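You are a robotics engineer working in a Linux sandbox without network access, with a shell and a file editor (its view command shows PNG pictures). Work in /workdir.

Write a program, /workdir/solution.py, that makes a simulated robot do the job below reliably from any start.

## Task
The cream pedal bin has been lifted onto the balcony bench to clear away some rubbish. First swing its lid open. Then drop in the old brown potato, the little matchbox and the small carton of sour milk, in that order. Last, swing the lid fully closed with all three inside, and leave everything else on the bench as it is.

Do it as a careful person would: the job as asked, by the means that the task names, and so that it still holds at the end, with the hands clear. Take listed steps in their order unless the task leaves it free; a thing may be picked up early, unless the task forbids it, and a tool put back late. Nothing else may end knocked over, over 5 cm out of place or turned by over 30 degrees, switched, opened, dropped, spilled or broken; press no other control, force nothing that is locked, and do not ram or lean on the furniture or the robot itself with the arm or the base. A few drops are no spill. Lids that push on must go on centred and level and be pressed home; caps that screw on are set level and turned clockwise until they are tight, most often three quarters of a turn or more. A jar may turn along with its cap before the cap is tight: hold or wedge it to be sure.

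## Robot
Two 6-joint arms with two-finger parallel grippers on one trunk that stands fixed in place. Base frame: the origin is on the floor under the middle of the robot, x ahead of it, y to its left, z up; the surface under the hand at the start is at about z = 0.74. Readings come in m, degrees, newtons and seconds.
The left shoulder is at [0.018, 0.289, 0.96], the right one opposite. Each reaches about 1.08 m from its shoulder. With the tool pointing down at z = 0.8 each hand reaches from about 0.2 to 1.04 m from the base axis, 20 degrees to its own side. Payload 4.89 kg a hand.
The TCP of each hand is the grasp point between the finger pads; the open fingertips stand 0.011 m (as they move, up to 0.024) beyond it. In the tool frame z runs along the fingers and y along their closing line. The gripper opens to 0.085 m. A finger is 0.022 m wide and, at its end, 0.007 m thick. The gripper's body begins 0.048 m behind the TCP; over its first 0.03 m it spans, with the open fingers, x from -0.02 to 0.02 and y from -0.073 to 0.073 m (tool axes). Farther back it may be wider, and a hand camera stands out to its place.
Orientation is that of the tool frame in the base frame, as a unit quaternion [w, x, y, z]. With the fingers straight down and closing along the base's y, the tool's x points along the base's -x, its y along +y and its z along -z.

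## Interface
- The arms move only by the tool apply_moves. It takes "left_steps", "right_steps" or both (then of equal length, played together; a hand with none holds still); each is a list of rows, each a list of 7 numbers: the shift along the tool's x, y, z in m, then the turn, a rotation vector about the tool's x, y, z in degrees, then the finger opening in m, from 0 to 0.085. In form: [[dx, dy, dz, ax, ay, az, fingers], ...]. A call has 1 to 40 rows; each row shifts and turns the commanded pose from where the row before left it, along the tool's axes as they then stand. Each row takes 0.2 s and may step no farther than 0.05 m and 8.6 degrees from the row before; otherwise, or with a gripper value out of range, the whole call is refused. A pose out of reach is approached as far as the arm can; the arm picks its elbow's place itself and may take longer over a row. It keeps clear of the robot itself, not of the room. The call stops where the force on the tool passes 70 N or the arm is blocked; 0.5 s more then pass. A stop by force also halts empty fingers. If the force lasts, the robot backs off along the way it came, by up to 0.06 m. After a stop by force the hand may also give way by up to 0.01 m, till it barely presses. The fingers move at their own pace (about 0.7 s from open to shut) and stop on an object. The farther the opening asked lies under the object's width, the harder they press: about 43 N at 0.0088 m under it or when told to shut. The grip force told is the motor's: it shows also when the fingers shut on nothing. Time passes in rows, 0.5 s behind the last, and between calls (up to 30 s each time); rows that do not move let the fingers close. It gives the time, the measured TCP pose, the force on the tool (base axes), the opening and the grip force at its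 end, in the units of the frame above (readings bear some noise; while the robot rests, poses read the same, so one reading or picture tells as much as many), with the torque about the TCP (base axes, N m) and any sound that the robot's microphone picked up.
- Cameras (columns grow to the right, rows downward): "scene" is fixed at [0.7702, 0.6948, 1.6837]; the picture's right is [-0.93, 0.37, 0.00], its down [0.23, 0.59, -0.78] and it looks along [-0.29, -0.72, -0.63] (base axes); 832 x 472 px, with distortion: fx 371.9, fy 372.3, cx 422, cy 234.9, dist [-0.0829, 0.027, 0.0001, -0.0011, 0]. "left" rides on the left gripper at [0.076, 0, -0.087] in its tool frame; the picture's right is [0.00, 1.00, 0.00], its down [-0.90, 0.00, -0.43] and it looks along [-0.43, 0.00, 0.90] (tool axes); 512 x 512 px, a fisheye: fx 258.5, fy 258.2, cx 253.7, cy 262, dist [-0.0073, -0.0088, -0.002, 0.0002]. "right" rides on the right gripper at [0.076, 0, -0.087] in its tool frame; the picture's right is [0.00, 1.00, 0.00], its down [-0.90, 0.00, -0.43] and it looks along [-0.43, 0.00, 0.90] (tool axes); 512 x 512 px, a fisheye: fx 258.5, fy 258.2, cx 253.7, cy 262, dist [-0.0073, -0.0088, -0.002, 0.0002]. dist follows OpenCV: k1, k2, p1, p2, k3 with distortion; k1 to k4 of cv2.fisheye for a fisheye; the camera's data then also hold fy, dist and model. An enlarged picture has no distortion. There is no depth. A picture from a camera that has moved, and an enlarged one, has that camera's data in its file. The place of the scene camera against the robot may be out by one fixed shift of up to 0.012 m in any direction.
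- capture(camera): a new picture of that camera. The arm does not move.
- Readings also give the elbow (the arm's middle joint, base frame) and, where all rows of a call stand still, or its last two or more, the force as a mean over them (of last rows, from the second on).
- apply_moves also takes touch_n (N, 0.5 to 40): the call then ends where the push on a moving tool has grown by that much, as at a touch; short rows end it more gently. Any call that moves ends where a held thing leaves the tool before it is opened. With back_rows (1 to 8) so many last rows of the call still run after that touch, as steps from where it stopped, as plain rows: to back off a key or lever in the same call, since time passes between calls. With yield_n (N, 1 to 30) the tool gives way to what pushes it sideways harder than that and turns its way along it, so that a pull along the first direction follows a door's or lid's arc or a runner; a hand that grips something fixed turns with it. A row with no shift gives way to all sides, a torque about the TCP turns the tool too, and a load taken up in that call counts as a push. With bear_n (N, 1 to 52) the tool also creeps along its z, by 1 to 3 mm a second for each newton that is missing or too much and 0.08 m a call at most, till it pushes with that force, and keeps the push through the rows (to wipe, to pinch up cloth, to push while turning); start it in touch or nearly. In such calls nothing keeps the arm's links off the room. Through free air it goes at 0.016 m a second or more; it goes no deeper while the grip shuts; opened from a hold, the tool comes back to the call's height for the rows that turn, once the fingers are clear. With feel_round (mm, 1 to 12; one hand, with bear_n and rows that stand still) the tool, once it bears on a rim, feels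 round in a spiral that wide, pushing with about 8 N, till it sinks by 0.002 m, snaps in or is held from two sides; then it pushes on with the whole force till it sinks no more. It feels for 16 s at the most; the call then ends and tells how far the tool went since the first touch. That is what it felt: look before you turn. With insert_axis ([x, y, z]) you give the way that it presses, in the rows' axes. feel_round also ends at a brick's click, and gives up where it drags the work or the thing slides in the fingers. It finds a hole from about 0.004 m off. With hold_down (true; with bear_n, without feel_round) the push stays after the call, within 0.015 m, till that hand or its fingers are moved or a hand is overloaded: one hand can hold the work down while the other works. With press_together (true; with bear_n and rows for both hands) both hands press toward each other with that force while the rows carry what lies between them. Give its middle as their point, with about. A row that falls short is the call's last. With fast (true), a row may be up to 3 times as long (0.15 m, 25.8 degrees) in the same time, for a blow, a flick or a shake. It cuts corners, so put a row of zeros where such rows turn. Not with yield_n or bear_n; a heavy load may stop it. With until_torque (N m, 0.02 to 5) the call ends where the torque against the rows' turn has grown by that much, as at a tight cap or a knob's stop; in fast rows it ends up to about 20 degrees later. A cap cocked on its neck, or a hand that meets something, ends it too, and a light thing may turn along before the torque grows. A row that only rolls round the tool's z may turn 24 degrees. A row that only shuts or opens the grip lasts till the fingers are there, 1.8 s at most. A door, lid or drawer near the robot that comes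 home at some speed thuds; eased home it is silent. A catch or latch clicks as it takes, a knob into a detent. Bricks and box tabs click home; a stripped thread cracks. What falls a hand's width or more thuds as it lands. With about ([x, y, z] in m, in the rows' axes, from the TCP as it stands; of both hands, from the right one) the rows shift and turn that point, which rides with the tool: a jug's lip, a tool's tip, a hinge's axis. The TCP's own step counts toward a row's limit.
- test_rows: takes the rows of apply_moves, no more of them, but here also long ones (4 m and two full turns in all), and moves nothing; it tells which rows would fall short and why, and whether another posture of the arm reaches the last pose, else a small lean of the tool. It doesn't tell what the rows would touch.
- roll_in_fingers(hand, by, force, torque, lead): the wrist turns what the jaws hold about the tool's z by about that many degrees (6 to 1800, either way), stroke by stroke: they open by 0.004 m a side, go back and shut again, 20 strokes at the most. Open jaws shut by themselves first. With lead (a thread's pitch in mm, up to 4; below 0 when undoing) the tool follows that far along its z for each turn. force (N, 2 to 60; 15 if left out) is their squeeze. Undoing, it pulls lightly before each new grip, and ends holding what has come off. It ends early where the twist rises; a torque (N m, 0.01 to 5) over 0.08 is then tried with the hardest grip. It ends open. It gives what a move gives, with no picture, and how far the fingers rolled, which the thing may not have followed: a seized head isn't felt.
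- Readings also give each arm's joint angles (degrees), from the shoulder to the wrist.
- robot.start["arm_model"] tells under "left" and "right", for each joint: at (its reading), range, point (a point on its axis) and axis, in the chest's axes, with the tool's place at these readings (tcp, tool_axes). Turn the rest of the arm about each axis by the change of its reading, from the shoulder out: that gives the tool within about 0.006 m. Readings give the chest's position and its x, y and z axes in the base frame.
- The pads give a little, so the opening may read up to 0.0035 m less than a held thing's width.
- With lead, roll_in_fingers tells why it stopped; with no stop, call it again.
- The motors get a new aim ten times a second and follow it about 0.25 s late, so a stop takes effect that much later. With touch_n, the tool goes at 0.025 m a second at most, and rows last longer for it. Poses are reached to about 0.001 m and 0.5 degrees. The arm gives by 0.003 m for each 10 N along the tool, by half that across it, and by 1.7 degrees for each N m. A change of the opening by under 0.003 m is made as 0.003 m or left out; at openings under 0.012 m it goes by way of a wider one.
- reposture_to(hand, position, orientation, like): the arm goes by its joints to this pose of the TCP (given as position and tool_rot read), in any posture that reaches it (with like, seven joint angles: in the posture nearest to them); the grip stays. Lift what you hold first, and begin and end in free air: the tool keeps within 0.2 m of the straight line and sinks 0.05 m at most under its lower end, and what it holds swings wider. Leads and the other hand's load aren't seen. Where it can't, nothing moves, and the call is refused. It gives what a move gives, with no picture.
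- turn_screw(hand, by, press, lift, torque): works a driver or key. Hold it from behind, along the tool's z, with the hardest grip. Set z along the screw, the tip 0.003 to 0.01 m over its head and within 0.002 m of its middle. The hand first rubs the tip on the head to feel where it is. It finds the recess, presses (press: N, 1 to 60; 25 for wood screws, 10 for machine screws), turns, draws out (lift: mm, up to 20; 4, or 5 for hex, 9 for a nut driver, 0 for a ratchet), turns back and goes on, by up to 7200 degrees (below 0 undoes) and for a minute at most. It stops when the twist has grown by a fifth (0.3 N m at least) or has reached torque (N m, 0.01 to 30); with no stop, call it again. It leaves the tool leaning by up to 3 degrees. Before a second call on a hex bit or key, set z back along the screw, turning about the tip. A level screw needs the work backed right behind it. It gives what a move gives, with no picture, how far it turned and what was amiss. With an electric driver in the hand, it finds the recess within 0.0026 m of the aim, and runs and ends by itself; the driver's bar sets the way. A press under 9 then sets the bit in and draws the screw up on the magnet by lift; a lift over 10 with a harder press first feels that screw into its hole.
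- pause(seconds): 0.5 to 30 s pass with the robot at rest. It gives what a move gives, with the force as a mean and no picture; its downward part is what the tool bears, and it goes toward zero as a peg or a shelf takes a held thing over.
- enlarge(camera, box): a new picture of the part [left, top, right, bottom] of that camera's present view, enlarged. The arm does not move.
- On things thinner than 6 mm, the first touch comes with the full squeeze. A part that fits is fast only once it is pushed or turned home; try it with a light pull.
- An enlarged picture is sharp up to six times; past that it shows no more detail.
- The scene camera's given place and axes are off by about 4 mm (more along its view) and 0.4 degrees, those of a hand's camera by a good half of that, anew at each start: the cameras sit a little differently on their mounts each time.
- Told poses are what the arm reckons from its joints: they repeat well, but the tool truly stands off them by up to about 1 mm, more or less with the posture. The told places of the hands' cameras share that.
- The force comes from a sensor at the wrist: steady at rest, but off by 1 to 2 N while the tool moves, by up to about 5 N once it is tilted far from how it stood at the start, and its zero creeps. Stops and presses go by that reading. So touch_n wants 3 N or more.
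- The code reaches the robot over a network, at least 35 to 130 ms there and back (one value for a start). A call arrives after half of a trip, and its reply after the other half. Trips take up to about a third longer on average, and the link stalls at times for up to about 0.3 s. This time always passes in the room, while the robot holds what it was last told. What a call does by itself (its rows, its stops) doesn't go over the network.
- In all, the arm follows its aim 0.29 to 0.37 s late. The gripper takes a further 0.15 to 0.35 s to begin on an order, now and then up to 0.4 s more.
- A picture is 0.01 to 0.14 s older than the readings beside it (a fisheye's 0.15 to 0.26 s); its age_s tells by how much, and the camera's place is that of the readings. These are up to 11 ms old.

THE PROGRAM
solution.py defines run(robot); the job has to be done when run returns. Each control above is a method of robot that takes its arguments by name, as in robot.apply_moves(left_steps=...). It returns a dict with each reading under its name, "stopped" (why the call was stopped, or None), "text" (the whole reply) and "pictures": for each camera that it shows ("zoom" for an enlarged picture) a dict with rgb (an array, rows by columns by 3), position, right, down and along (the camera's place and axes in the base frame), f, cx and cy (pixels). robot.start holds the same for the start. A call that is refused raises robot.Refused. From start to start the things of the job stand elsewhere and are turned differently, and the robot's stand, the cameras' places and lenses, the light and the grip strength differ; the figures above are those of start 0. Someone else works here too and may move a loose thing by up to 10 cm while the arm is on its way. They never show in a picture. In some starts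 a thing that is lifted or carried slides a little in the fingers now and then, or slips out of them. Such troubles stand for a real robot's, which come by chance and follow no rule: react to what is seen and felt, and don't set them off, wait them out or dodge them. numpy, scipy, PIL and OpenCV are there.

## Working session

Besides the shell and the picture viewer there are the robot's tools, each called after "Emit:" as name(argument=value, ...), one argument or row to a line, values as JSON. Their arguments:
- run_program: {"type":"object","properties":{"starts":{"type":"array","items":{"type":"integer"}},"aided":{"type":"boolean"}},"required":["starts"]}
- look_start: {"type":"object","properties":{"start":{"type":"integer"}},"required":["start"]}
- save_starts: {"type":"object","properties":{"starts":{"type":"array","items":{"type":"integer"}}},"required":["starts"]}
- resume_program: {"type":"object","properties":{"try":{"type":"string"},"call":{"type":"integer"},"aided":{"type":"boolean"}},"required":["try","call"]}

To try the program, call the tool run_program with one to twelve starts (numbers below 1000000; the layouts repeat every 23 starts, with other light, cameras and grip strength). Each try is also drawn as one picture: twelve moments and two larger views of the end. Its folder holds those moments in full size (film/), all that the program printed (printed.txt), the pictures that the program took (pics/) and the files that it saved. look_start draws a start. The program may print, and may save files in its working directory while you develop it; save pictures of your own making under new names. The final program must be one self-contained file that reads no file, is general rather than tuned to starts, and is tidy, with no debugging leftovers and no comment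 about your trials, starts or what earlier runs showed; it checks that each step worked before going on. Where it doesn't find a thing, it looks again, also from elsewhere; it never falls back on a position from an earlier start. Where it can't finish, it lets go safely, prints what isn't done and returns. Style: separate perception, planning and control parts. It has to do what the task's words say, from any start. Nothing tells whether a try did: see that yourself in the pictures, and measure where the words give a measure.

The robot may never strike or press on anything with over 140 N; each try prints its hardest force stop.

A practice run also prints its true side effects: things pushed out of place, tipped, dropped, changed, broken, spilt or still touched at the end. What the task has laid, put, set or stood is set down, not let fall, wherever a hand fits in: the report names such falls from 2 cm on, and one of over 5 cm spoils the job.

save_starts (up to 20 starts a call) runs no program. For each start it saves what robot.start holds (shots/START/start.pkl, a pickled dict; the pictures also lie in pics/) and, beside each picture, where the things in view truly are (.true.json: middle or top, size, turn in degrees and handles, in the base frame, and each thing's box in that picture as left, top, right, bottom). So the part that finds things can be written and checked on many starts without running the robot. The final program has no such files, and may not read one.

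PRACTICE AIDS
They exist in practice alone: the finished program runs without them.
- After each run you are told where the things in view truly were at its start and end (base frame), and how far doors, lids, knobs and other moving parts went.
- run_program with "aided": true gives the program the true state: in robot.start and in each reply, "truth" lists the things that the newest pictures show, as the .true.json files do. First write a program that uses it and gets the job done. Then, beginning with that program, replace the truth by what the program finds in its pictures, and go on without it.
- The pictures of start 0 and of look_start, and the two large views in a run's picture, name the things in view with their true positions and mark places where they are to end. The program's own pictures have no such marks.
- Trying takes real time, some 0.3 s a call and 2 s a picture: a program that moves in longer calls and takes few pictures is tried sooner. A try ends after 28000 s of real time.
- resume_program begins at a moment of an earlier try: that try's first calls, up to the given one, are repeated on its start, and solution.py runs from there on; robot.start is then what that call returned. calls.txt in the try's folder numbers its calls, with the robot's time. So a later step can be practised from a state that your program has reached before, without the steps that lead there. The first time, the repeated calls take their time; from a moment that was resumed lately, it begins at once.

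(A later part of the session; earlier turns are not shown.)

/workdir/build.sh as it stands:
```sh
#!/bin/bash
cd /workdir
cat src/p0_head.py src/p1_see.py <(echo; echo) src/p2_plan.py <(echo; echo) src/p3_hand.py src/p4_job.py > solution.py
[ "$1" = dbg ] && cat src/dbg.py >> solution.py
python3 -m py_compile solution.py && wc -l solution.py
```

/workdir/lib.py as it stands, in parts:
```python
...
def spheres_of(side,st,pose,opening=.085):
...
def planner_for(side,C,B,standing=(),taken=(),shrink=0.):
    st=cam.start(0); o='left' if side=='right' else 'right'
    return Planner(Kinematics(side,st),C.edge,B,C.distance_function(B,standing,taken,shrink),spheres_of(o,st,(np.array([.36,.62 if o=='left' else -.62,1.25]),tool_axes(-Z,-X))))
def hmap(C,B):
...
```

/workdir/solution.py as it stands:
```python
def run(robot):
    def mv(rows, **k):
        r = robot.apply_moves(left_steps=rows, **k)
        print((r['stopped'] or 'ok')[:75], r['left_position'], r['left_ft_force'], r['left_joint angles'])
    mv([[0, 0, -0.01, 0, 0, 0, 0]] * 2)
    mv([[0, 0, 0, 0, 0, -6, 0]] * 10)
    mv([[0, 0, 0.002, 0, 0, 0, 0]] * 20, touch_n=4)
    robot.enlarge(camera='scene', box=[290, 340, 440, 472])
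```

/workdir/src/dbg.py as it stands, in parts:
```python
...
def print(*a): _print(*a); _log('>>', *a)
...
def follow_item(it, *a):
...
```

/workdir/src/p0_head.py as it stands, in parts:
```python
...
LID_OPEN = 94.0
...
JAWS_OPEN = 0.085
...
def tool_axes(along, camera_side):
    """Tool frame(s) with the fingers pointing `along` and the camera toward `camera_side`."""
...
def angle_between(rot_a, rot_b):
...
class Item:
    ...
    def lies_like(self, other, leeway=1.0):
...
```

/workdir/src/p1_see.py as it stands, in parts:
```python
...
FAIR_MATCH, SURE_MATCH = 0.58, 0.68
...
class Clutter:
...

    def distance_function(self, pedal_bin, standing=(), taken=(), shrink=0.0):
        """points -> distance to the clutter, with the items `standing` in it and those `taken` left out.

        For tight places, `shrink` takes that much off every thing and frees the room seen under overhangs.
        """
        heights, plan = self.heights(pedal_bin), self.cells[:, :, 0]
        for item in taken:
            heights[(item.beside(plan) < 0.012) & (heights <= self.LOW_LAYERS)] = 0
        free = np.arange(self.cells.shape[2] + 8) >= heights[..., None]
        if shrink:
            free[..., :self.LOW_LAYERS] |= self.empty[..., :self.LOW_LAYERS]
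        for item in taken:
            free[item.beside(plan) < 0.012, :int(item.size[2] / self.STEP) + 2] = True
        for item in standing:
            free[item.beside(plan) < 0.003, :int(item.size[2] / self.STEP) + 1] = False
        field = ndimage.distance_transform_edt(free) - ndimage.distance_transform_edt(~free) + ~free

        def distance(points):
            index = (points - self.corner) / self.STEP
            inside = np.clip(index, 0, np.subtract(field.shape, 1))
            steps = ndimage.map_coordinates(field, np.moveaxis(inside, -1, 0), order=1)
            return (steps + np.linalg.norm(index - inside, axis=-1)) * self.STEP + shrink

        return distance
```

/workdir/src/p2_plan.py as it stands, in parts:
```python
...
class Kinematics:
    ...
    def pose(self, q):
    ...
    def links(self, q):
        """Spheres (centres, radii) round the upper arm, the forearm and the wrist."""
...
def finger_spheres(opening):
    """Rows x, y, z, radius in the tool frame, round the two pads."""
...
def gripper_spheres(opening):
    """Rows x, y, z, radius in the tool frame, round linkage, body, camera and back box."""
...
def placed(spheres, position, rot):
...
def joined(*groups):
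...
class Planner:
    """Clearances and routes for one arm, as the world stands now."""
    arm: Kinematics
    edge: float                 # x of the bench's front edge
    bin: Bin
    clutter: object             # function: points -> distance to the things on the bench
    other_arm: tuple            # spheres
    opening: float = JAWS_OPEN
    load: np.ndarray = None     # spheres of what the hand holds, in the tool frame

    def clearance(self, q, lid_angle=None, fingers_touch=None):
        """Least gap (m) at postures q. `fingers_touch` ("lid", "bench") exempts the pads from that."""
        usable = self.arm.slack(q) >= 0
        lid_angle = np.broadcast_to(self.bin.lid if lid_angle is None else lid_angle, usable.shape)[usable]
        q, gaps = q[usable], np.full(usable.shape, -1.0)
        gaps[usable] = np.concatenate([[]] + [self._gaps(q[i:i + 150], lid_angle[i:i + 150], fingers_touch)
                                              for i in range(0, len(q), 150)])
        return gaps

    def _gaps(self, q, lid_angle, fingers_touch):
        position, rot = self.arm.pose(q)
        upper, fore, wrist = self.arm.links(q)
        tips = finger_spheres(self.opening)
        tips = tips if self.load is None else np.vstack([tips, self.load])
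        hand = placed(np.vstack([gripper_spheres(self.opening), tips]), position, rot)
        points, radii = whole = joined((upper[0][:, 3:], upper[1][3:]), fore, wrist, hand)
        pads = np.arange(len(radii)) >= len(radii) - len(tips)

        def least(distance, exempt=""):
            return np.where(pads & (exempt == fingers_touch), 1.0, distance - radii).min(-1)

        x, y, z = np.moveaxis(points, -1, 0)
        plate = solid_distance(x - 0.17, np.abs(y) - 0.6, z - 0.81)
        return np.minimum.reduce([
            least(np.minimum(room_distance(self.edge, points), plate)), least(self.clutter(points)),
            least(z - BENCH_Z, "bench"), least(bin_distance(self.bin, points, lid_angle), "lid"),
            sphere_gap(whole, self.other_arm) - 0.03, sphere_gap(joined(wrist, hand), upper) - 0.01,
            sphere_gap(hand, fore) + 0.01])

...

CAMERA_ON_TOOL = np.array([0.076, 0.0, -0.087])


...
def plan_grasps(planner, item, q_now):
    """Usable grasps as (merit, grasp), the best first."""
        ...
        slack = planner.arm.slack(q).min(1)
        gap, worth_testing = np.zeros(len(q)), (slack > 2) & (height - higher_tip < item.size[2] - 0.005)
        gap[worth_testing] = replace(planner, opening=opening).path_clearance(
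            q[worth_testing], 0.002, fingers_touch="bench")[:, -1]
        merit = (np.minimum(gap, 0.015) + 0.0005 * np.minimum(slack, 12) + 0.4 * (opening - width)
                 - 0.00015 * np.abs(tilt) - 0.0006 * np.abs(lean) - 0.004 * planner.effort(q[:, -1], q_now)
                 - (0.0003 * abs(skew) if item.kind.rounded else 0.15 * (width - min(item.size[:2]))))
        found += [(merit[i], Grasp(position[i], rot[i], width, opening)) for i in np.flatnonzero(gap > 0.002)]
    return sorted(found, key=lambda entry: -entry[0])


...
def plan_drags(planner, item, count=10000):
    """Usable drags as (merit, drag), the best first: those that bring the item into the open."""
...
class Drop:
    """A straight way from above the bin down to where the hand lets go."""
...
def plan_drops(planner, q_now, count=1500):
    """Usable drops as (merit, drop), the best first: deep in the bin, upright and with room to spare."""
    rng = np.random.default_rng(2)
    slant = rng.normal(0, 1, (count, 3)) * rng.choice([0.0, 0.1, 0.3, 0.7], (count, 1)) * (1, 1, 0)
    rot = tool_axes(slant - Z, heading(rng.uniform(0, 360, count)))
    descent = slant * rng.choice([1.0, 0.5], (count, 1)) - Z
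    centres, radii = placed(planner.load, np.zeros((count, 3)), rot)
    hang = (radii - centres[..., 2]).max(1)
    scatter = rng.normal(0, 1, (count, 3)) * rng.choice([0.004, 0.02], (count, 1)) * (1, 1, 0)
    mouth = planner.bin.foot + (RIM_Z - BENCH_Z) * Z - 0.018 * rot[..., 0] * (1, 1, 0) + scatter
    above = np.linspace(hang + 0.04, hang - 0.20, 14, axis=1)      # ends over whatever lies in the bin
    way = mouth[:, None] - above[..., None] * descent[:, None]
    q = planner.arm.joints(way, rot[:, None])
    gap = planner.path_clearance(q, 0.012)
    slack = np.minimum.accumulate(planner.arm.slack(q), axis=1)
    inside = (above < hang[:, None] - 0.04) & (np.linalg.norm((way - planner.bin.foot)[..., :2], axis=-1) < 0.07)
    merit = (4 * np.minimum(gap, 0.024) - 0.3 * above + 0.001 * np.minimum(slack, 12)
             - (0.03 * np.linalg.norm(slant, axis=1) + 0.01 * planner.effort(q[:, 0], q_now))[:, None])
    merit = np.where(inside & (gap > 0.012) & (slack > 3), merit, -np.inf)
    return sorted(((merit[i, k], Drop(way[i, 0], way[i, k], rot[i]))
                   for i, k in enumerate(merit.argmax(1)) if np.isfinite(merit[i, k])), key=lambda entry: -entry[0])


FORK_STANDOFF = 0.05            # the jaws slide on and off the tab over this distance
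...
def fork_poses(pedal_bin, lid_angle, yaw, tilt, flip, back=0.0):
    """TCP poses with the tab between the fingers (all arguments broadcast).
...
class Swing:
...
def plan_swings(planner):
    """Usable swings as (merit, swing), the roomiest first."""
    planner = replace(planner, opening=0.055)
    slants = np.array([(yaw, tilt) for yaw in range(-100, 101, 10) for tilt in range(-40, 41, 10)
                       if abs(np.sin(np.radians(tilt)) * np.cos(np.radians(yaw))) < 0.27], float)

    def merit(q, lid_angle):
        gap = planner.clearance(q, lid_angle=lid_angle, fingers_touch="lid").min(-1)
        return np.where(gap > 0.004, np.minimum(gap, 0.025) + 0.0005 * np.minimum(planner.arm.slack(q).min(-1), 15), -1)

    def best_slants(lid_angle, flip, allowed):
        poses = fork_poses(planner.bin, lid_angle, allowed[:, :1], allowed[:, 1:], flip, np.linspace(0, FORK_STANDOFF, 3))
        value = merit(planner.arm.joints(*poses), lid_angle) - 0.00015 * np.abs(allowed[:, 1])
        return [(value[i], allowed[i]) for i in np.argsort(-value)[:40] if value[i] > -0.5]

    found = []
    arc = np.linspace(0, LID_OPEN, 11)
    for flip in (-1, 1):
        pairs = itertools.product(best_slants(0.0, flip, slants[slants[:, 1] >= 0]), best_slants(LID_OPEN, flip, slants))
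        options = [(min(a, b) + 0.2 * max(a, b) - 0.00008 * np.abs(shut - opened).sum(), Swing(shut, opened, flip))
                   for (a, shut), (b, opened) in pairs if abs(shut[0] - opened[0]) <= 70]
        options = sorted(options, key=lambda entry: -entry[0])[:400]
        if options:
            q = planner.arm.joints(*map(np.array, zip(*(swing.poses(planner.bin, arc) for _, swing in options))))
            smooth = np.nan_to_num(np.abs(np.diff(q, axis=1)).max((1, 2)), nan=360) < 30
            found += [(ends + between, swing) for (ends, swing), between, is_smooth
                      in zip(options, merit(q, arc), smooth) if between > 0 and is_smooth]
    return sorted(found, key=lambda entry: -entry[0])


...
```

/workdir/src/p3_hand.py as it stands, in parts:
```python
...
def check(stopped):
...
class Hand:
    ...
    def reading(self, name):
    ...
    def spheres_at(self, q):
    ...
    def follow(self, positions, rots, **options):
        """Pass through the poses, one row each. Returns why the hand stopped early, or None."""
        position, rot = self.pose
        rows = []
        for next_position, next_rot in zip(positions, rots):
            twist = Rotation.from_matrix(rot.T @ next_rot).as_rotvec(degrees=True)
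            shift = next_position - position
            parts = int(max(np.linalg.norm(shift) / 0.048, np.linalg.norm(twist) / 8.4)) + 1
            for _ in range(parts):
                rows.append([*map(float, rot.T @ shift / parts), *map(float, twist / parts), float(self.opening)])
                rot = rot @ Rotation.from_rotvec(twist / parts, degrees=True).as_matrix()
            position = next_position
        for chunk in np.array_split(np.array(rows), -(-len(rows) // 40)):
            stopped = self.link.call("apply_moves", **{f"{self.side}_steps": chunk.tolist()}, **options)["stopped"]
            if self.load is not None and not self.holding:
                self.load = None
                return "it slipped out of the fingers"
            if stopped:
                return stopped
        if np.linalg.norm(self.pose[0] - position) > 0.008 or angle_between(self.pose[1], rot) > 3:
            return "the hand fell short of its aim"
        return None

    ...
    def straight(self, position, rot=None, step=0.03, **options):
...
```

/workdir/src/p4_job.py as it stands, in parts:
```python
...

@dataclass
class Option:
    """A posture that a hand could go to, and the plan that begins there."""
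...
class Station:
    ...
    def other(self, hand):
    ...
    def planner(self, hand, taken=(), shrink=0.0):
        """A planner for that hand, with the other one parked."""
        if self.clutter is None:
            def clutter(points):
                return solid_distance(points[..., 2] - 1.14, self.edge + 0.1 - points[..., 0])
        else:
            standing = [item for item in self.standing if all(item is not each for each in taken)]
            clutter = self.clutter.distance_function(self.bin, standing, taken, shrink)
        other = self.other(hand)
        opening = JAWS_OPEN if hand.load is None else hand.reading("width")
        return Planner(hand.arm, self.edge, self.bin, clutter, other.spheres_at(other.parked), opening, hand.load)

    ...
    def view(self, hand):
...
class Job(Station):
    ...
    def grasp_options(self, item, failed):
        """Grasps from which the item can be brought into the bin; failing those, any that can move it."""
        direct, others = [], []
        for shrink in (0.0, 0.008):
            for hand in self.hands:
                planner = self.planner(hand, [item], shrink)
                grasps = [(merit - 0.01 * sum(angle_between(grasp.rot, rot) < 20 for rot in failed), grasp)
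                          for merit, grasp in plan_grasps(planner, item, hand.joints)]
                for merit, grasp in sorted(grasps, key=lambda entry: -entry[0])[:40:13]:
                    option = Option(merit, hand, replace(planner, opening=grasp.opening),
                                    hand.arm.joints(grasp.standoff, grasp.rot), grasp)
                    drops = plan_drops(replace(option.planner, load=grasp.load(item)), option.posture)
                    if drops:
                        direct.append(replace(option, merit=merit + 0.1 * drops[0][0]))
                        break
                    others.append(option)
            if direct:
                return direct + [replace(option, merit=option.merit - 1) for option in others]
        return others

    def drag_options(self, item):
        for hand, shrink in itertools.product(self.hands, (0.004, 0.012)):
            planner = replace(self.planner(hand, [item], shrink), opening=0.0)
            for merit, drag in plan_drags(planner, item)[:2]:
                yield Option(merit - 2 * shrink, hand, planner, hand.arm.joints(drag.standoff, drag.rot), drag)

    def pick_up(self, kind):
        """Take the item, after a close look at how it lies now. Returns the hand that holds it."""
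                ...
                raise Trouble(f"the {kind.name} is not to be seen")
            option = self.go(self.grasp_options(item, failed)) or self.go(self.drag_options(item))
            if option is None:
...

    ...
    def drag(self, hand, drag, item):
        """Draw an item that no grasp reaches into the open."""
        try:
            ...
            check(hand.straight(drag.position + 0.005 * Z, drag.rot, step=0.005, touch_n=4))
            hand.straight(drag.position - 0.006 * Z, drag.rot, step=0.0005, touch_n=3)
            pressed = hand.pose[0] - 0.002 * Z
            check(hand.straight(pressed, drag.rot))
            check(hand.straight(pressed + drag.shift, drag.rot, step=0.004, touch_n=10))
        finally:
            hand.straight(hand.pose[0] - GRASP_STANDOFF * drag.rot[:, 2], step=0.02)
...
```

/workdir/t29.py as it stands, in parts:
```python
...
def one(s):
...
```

```bash
cd /workdir && python3 - <<'E'
import re
def sub(path, old, new, count=1):
    s=open(path).read(); assert s.count(old)>=1,(path,old); 
    if count==1: assert s.count(old)==1,(path,old)
    open(path,'w').write(s.replace(old,new))
P1,P2,P3,P4=('src/p%s.py'%n for n in ('1_see','2_plan','3_hand','4_job'))
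sub(P1,'''    def distance_function(self, pedal_bin, standing=(), taken=(), shrink=0.0):
        """points -> distance to the clutter, with the items `standing` in it and those `taken` left out.

        For tight places, `shrink` takes that much off every thing and frees the room seen under overhangs.
        """''','''    def distance_function(self, pedal_bin, standing=(), taken=(), under_overhangs=False):
        """points -> distance to the clutter, with the items `standing` in it and those `taken` left out."""''')
sub(P1,"        if shrink:\n","        if under_overhangs:\n")
sub(P1,"* self.STEP + shrink\n","* self.STEP\n")
sub(P2,'''    load: np.ndarray = None     # spheres of what the hand holds, in the tool frame
''','''    load: np.ndarray = None     # spheres of what the hand holds, in the tool frame
    shrink: float = 0.0         # in tight places the hand, which feels a touch, may come this much nearer to clutter

    LINK_MARGIN = 0.015         # the links feel none, and keep farther off
''')
sub(P2,'''        pads = np.arange(len(radii)) >= len(radii) - len(tips)
''','''        from_end = np.arange(len(radii))[::-1]
        pads, leeway = from_end < len(tips), np.where(from_end < len(hand[1]), self.shrink, -self.LINK_MARGIN)
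''')
sub(P2,"least(self.clutter(points)),","least(self.clutter(points) + leeway),")
sub(P4,"self.clutter.distance_function(self.bin, standing, taken, shrink)","self.clutter.distance_function(self.bin, standing, taken, under_overhangs=shrink > 0)")
sub(P4,"other.spheres_at(other.parked), opening, hand.load)","other.spheres_at(other.parked), opening, hand.load, shrink)")
sub(P4,'''                grasps = [(merit - 0.01 * sum(angle_between(grasp.rot, rot) < 20 for rot in failed), grasp)
                          for merit, grasp in plan_grasps(planner, item, hand.joints)]
                for merit, grasp in sorted(grasps, key=lambda entry: -entry[0])[:40:13]:
''','''                for merit, grasp in untried_first(plan_grasps(planner, item, hand.joints), failed)[:40:13]:
''')
sub(P4,'''    def drag_options(self, item):
''','''    def drag_options(self, item, failed):
''')
sub(P4,"in plan_drags(planner, item)[:2]:","in untried_first(plan_drags(planner, item), failed)[:2]:")
sub(P4,"self.drag_options(item))","self.drag_options(item, failed))")
sub(P4,'''            hand.straight(drag.position - 0.006 * Z, drag.rot, step=0.0005, touch_n=3)
            pressed = hand.pose[0] - 0.002 * Z
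            check(hand.straight(pressed, drag.rot))
            check(hand.straight(pressed + drag.shift, drag.rot, step=0.004, touch_n=10))
''','''            check(hand.straight(hand.pose[0], drag.rot, bear_n=4))
            check(hand.straight(hand.pose[0] + drag.shift, drag.rot, step=0.004, bear_n=4, touch_n=12))
''')
sub(P2,'''@dataclass
class Drag(Grasp):''','''def untried_first(grasps, failed):
    """The (merit, grasp) pairs, the best first, with less merit for those turned like a `failed` one."""
    return best_first((merit - 0.01 * sum(angle_between(grasp.rot, rot) < 20 for rot in failed), grasp)
                      for merit, grasp in grasps)


@dataclass
class Drag(Grasp):''')
s=open(P2).read()
s=s.replace("return sorted(found, key=lambda entry: -entry[0])","return best_first(found)")
s=s.replace("options = sorted(options, key=lambda entry: -entry[0])[:400]","options = best_first(options)[:400]")
s=s.replace('''    return sorted(((merit[i, k], Drop(way[i, 0], way[i, k], rot[i]))
                   for i, k in enumerate(merit.argmax(1)) if np.isfinite(merit[i, k])), key=lambda entry: -entry[0])''','''    return best_first((merit[i, k], Drop(way[i, 0], way[i, k], rot[i]))
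                      for i, k in enumerate(merit.argmax(1)) if np.isfinite(merit[i, k]))''')
s=s.replace('''CAMERA_ON_TOOL = np.array([0.076, 0.0, -0.087])
''','''def best_first(plans):
    return sorted(plans, key=lambda entry: -entry[0])


CAMERA_ON_TOOL = np.array([0.076, 0.0, -0.087])
''')
open(P2,'w').write(s)
sub(P3,"if np.linalg.norm(self.pose[0] - position) > 0.008 or angle_between(self.pose[1], rot) > 3:",
       "leeway = 0.02 if \"bear_n\" in options else 0.008\n        if np.linalg.norm(self.pose[0] - position) > leeway or angle_between(self.pose[1], rot) > 3:")
sub('lib.py',"C.distance_function(B,standing,taken,shrink),spheres_of(o,st,(np.array([.36,.62 if o=='left' else -.62,1.25]),tool_axes(-Z,-X))))","C.distance_function(B,standing,taken,shrink>0),spheres_of(o,st,(np.array([.36,.62 if o=='left' else -.62,1.25]),tool_axes(-Z,-X))),shrink=shrink)")
E
cat t27.py t29.py; ./build.sh dbg && (echo "RESUME = dict(edge=.266, bin=(.637,.129,197.,94.), first=1, last=2)"; cat src/resume.py) >> solution.py
```

```text
from lib import *
V=run_views('013_start9'); W=[v for v in V if 'survey' in v.name]
B=V[-1].bin; e=V[-1].edge
C=Clutter(W[7:14],B,e)
it=find_item(MATCHBOX,W[7:14],B,e)
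for side in ('left','right'):
  for sh in (1e-6,.004,.008,.012):
    P=planner_for(side,C,B,(),[it],sh); t=time.time(); G=plan_drags(P,it); print(side,sh,len(G),G and (round(G[0][0],3),G[0][1].rot[:,2].round(2),G[0][1].shift.round(3)),round(time.time()-t,1))
# how often is a displaced item out of reach?
from lib import *
import sys
from multiprocessing import Pool
N={'potato':(POTATO,'potato'),'match':(MATCHBOX,'matches box'),'milk':(CARTON,'milk box')}
RUNS={}
for r in sorted(glob.glob('runs/01[123]_*')):
    if len(glob.glob(r+'/view_*survey.pkl'))>=7: RUNS[int(r.split('start')[1])]=r[5:]
def one(s):
    kind,name=N[sys.argv[1]]; reach=float(sys.argv[2]); rng=np.random.default_rng(s)
    C,V=world(RUNS[s],34); T=V[5].T; B=replace(true_bin(s),lid=94.)
    items={k:Item(k,np.array(T[n]['centre']),T[n]['yaw'],k.rests[0]) for k,n in N.values()}
    gone=[items[k] for k in RUBBISH[:RUBBISH.index(kind)+1]]; standing=[items[k] for k in RUBBISH[RUBBISH.index(kind)+1:]]
    D=C.distance_function(B,standing,gone,1e-9); out=[]
    while len(out)<int(sys.argv[3]):
        size=kind.rests[rng.integers(3)] if kind is CARTON else kind.rests[0]
        c=items[kind].centre+heading(rng.uniform(0,360))*rng.uniform(.03,reach); c[2]=BENCH_Z+size[2]/2
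        it=Item(kind,c,rng.uniform(0,180),size)
        foot=it.outline*(1,1,0)+(BENCH_Z+.005)*Z
        if D(foot).min()<.002 or bin_distance(B,foot).min()<.004 or np.hypot(*(c-B.foot)[:2])<.13 or abs(c[0]-C.edge-.3)>.28: continue
        res=None
        for label,sh,fn in (('plain',0,lambda P:plan_grasps(P,it,np.zeros(6))),('shrink',.008,lambda P:plan_grasps(P,it,np.zeros(6))),('drag',.004,lambda P:plan_drags(P,it)),('awkward',.008,lambda P:plan_grasps(P,it,np.zeros(6),True)),('drag2',.012,lambda P:plan_drags(P,it))):
            if any(fn(planner_for(side,C,B,standing,gone+[it],sh)) for side in (('left','right') if c[1]>0 else ('right','left'))): res=label; break
        out.append((res,s,c.round(3).tolist(),round(it.yaw),size))
    return out
if __name__=='__main__':
    R=sum(Pool(2).map(one,sorted(RUNS),1),[])
    import collections; print(len(RUNS),collections.Counter(r[0] for r in R)); print([r for r in R if r[0] in (None,'awkward','drag2')][:14])
1758 solution.py
```

Emit:
resume_program(
  try="runs/013_start9",
  call=66,
  aided=true,
)

```text
start 9: the program ran to its end; ended at 385 s after 52 calls; force stops 0; side effects: none; picture: runs/019_start9/film.png
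truly, at the start (base frame, m): pedal bin lid middle [0.636, 0.129, 1.103], turned to -0.0 degrees (shut 0.0, open 94.0); potato middle [0.476, -0.107, 0.766], turned -38.0 degrees; pedal bin middle [0.637, 0.129, 0.912], turned -73.0 degrees; matches box middle [0.614, 0.356, 0.748], turned 115.0 degrees; milk box middle [0.315, -0.291, 0.795], turned -93.0 degrees
truly, at the end (base frame, m): pedal bin lid middle [0.779, 0.172, 1.214], turned to 94.0 degrees (shut 0.0, open 94.0); potato middle [0.612, 0.126, 0.79], turned 9.0 degrees; pedal bin middle [0.637, 0.129, 0.912], turned -73.0 degrees; matches box middle [0.654, 0.212, 0.772], turned 134.0 degrees; milk box middle [0.315, -0.291, 0.795], turned -93.0 degrees; stone bean mill runner stone middle [0.6, -0.8, 0.941], turned to 0.0 degrees (shut 0.0, open 360.0)
truly, parts that move: pedal bin lid turns from 0 (shut) to 94 (open) degrees: -0 at the start, -0 to 94 on the way, 94 at the end; iron heat dial turns from 0 (shut) to 270 (open) degrees: 0 at the start, 0 to 0 on the way, 0 at the end; pedal turns from 0 (shut) to 6 (open) degrees: -0 at the start, -0 to -0 on the way, -0 at the end; stone bean mill runner stone turns from 0 (shut) to 360 (open) degrees: 0 at the start, 0 to 0 on the way, 0 at the end; peg ring sixth ring peg turns from 0 (shut) to 24 (open) degrees: -0 at the start, -0 to -0 on the way, -0 at the end
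Matchbox: stopped in row 16 (left hand): the force on the tool changed by as much as was asked; the commanded pose now lies on the row's line, as far along as the tool got.
Done: all three are in the bin and its lid is shut.
```

```bash
cd /workdir && cut -c1-190 runs/019_start9/log.txt
```

```text
  find matchbox 7 ([0.705, 0.323, 0.748], 114, 'm0.69', ([3.0, -3.0, 0.0], 0)) 
  find milk carton 7 ([0.312, -0.289, 0.795], 84, 'm0.81', ([-3.0, 2.0, 0.0], -3)) 
bin 2 [0.637, 0.13, 196.5, 94.0] ('err', [0.2, 1.2, -0.5, 0.0])
  #22 NO WAY
  #24 Drag left merit 0.013 tilt 27 w 0.000 o 0.000
  close matchbox ([0.7, 0.324, 0.748], 114, 'm0.85', ([-2.0, -2.0, 0.0], 0)) 
    shut-finger move [0.646, 0.327, 0.879] [1.5, -0.3, 0.3]
    shut-finger move [0.694, 0.315, 0.787] [-1.6, -1.5, 0.6]
    shut-finger move [0.694, 0.315, 0.786] [-2.5, -2.0, 2.4]
   #29 MOVED matches box [0.702, 0.326, 0.748] 114.0 -> [0.681, 0.339, 0.748] 114.0 0 tcp [0.66, 0.337, 0.779] [0.36, -0.62, 1.25]
   #29 stopped in row 16 (left hand): the force on the tool changed by as much as was asked; the  [] [0.6596, 0.3368, 0.7786] [0.3605, -0.6205, 1.2496]
    shut-finger move [0.66, 0.337, 0.779] [1.6, 0.3, 0.6]
    shut-finger move [0.612, 0.349, 0.876] [1.0, -0.5, -0.6]
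>> Matchbox: stopped in row 16 (left hand): the force on the tool changed by as much as was asked; the commanded pose now lies on the row's line, as far along as the tool got.
  #30 NO WAY
  #31 Drag left merit 0.006 tilt 27 w 0.000 o 0.000
  close matchbox ([0.681, 0.337, 0.748], 113, 'm0.83', ([0.0, -2.0, 0.0], -1)) 
  #33 Grasp left merit 0.026 tilt 24 w 0.055 o 0.085
  close matchbox ([0.681, 0.34, 0.748], 113, 'm0.89', ([0.0, 1.0, 0.0], -1)) 
  last ([0.675, 0.338, 0.748], 113, 'm0.80', ([-6.0, -1.0, 0.0], -1))
  #38 grip True ask 0.0480 0.0553 13.3
  #40 Drop left merit 0.147 [0.633, 0.152, 0.932]
  #43 release 0.0553 13.5 [0.3, -0.1, 0.3]
bin 2 [0.638, 0.13, 197.0, 94.0] ('err', [0.8, 0.5, 0.0, 0.0])
  added True 597
>> Done: all three are in the bin and its lid is shut.
cpu 23
```

```bash
cd /workdir && sed -i "s/('awkward',.008,lambda P:plan_grasps(P,it,np.zeros(6),True)),//; s/C.distance_function(B,standing,gone,1e-9)/C.distance_function(B,standing,gone,True)/; s#runs/01\[123\]_#runs/01[1234]_#" t29.py && time python3 t29.py match 0.10 8
```

```text
34 Counter({'plain': 258, 'shrink': 8, 'drag': 3, None: 2, 'drag2': 1})
[(None, 4, [0.688, 0.346, 0.748], 24, (0.055, 0.036, 0.016)), ('drag2', 27, [0.676, 0.301, 0.748], 54, (0.055, 0.036, 0.016)), (None, 29, [0.659, 0.344, 0.748], 93, (0.055, 0.036, 0.016))]
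real	2m13.575s
user	4m0.225s
sys	0m17.747s
```

```bash
cd /workdir && ./build.sh && awk 'length>120' solution.py | wc -l && awk 'length>120 {print FNR": "length}' solution.py | tr '\n' ' '; python3 -m pyflakes solution.py 2>&1 | head; python3 - <<'E'
import re,ast
s=open('/workdir/solution.py').read()
t=ast.parse(s)
names=[n.name for n in ast.walk(t) if isinstance(n,(ast.FunctionDef,ast.ClassDef))]+[x.id for n in t.body if isinstance(n,ast.Assign) for tg in n.targets for x in ast.walk(tg) if isinstance(x,ast.Name)]
print([n for n in names if len(re.findall(r'\b'+n+r'\b',s))<2])
print('truth' in s, 'open(' in s)
E
```

```text
1673 solution.py
10
524: 129 974: 122 1029: 128 1039: 128 1129: 122 1136: 121 1209: 121 1333: 122 1581: 121 1620: 129 
python3.13: No module named pyflakes
['run']
False False
```

```bash
cd /workdir && awk 'length>120 {print FILENAME":"FNR": "$0}' src/p[0-4]*.py
```

```text
src/p1_see.py:379:         score = score + seen * (cv2.GaussianBlur(filling, (0, 0), 0.25 * width) - cv2.GaussianBlur(ringing, (0, 0), 0.9 * width))
src/p2_plan.py:342:         position -= ((height - item.size[2] / 2).clip(0, 0.03) * (item.size[2] < 0.03))[:, None] * rot[..., 2] * (1, 1, 0)
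src/p2_plan.py:397:     centre = np.c_[planner.edge + rng.uniform(0.08, 0.45, count), rng.uniform(-0.6, 0.6, count), np.full(count, item.centre[2])]
src/p2_plan.py:407:     return [(merit[i], replace(grasp, position=position[i], rot=rot[i]), replace(item, centre=centre[i], yaw=item.yaw + yaw[i]))
src/p2_plan.py:497:         poses = fork_poses(planner.bin, lid_angle, allowed[:, :1], allowed[:, 1:], flip, np.linspace(0, FORK_STANDOFF, 3))
src/p2_plan.py:504:         pairs = itertools.product(best_slants(0.0, flip, slants[slants[:, 1] >= 0]), best_slants(LID_OPEN, flip, slants))
src/p3_hand.py:54:         hand = [gripper_spheres(self.opening), finger_spheres(self.opening)] + ([] if self.load is None else [self.load])
src/p4_job.py:53:         return Planner(hand.arm, self.edge, self.bin, clutter, other.spheres_at(other.parked), opening, hand.load, shrink)
src/p4_job.py:301:             if seen is None and unconfirmed is not None and item.match > SURE_MATCH and item.lies_like(unconfirmed, 2.0):
src/p4_job.py:340:         self.items[item.kind] = follow_item(replace(item, centre=item.centre + drag.shift), self.view(hand), self.bin, self.edge)
```

```bash
cd /workdir && cat > edit.py <<'E'
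def sub(path, old, new):
    s=open(path).read(); assert s.count(old)==1,(path,old,s.count(old))
    open(path,'w').write(s.replace(old,new))
P0,P1,P2,P3,P4=('/workdir/src/p%s.py'%n for n in ('0_head','1_see','2_plan','3_hand','4_job'))
E
python3 - <<'E'
import sys; sys.path.insert(0,'/workdir')
from edit import *
sub(P1,'''        score = score + seen * (cv2.GaussianBlur(filling, (0, 0), 0.25 * width) - cv2.GaussianBlur(ringing, (0, 0), 0.9 * width))
        weight = weight + seen
''','''        lone = cv2.GaussianBlur(filling, (0, 0), 0.25 * width) - cv2.GaussianBlur(ringing, (0, 0), 0.9 * width)
        score, weight = score + seen * lone, weight + seen
''')
sub(P2,'''        position -= ((height - item.size[2] / 2).clip(0, 0.03) * (item.size[2] < 0.03))[:, None] * rot[..., 2] * (1, 1, 0)
''','''        if item.size[2] < 0.03:                 # a flat thing is taken with the fingertips, which lie beyond the TCP
            position -= (height - item.size[2] / 2).clip(0, 0.03)[:, None] * rot[..., 2] * (1, 1, 0)
''')
sub(P2,'''    centre = np.c_[planner.edge + rng.uniform(0.08, 0.45, count), rng.uniform(-0.6, 0.6, count), np.full(count, item.centre[2])]
''','''    centre = np.c_[planner.edge + rng.uniform(0.08, 0.45, count), rng.uniform(-0.6, 0.6, count),
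                   np.full(count, item.centre[2])]
''')
sub(P2,'''    return [(merit[i], replace(grasp, position=position[i], rot=rot[i]), replace(item, centre=centre[i], yaw=item.yaw + yaw[i]))
            for i in np.argsort(-merit) if usable[i]]''','''    return [(merit[i], replace(grasp, position=position[i], rot=rot[i]),
             replace(item, centre=centre[i], yaw=item.yaw + yaw[i])) for i in np.argsort(-merit) if usable[i]]''')
sub(P2,'''        poses = fork_poses(planner.bin, lid_angle, allowed[:, :1], allowed[:, 1:], flip, np.linspace(0, FORK_STANDOFF, 3))
''','''        way_in = np.linspace(0, FORK_STANDOFF, 3)
        poses = fork_poses(planner.bin, lid_angle, allowed[:, :1], allowed[:, 1:], flip, way_in)
''')
sub(P2,'''        pairs = itertools.product(best_slants(0.0, flip, slants[slants[:, 1] >= 0]), best_slants(LID_OPEN, flip, slants))
''','''        pairs = itertools.product(best_slants(0.0, flip, slants[slants[:, 1] >= 0]),
                                  best_slants(LID_OPEN, flip, slants))
''')
sub(P3,'''        hand = [gripper_spheres(self.opening), finger_spheres(self.opening)] + ([] if self.load is None else [self.load])
        return joined(*self.arm.links(q), placed(np.vstack(hand), *self.arm.pose(q)))''','''        load = [] if self.load is None else [self.load]
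        hand = np.vstack([gripper_spheres(self.opening), finger_spheres(self.opening), *load])
        return joined(*self.arm.links(q), placed(hand, *self.arm.pose(q)))''')
sub(P4,'''        other = self.other(hand)
        opening = JAWS_OPEN if hand.load is None else hand.reading("width")
        return Planner(hand.arm, self.edge, self.bin, clutter, other.spheres_at(other.parked), opening, hand.load, shrink)''','''        other_arm = self.other(hand).spheres_at(self.other(hand).parked)
        opening = JAWS_OPEN if hand.load is None else hand.reading("width")
        return Planner(hand.arm, self.edge, self.bin, clutter, other_arm, opening, hand.load, shrink)''')
sub(P4,'''            if seen is None and unconfirmed is not None and item.match > SURE_MATCH and item.lies_like(unconfirmed, 2.0):''','''            if seen is None and unconfirmed and item.match > SURE_MATCH and item.lies_like(unconfirmed, 2.0):''')
sub(P4,'''        self.items[item.kind] = follow_item(replace(item, centre=item.centre + drag.shift), self.view(hand), self.bin, self.edge)''','''        expected = replace(item, centre=item.centre + drag.shift)
        self.items[item.kind] = follow_item(expected, self.view(hand), self.bin, self.edge)''')
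E
./build.sh && awk 'length>120' solution.py | wc -l; tail -12 solution.py; cp solution.py final_v1.py
```

```text
1679 solution.py
0
            hand.straight(place.standoff, place.rot, step=0.02)


def run(robot):
    steps = ["open the lid", *(f"drop in the {kind.name}" for kind in RUBBISH), "shut the lid"]
    job = Job(robot)
    try:
        job.do(steps)
    except Trouble as trouble:
        print(f"Giving up: {trouble}.")
    job.stand_down()
    print(f"Not done: {', '.join(steps)}." if steps else "Done: all three are in the bin and its lid is shut.")
```

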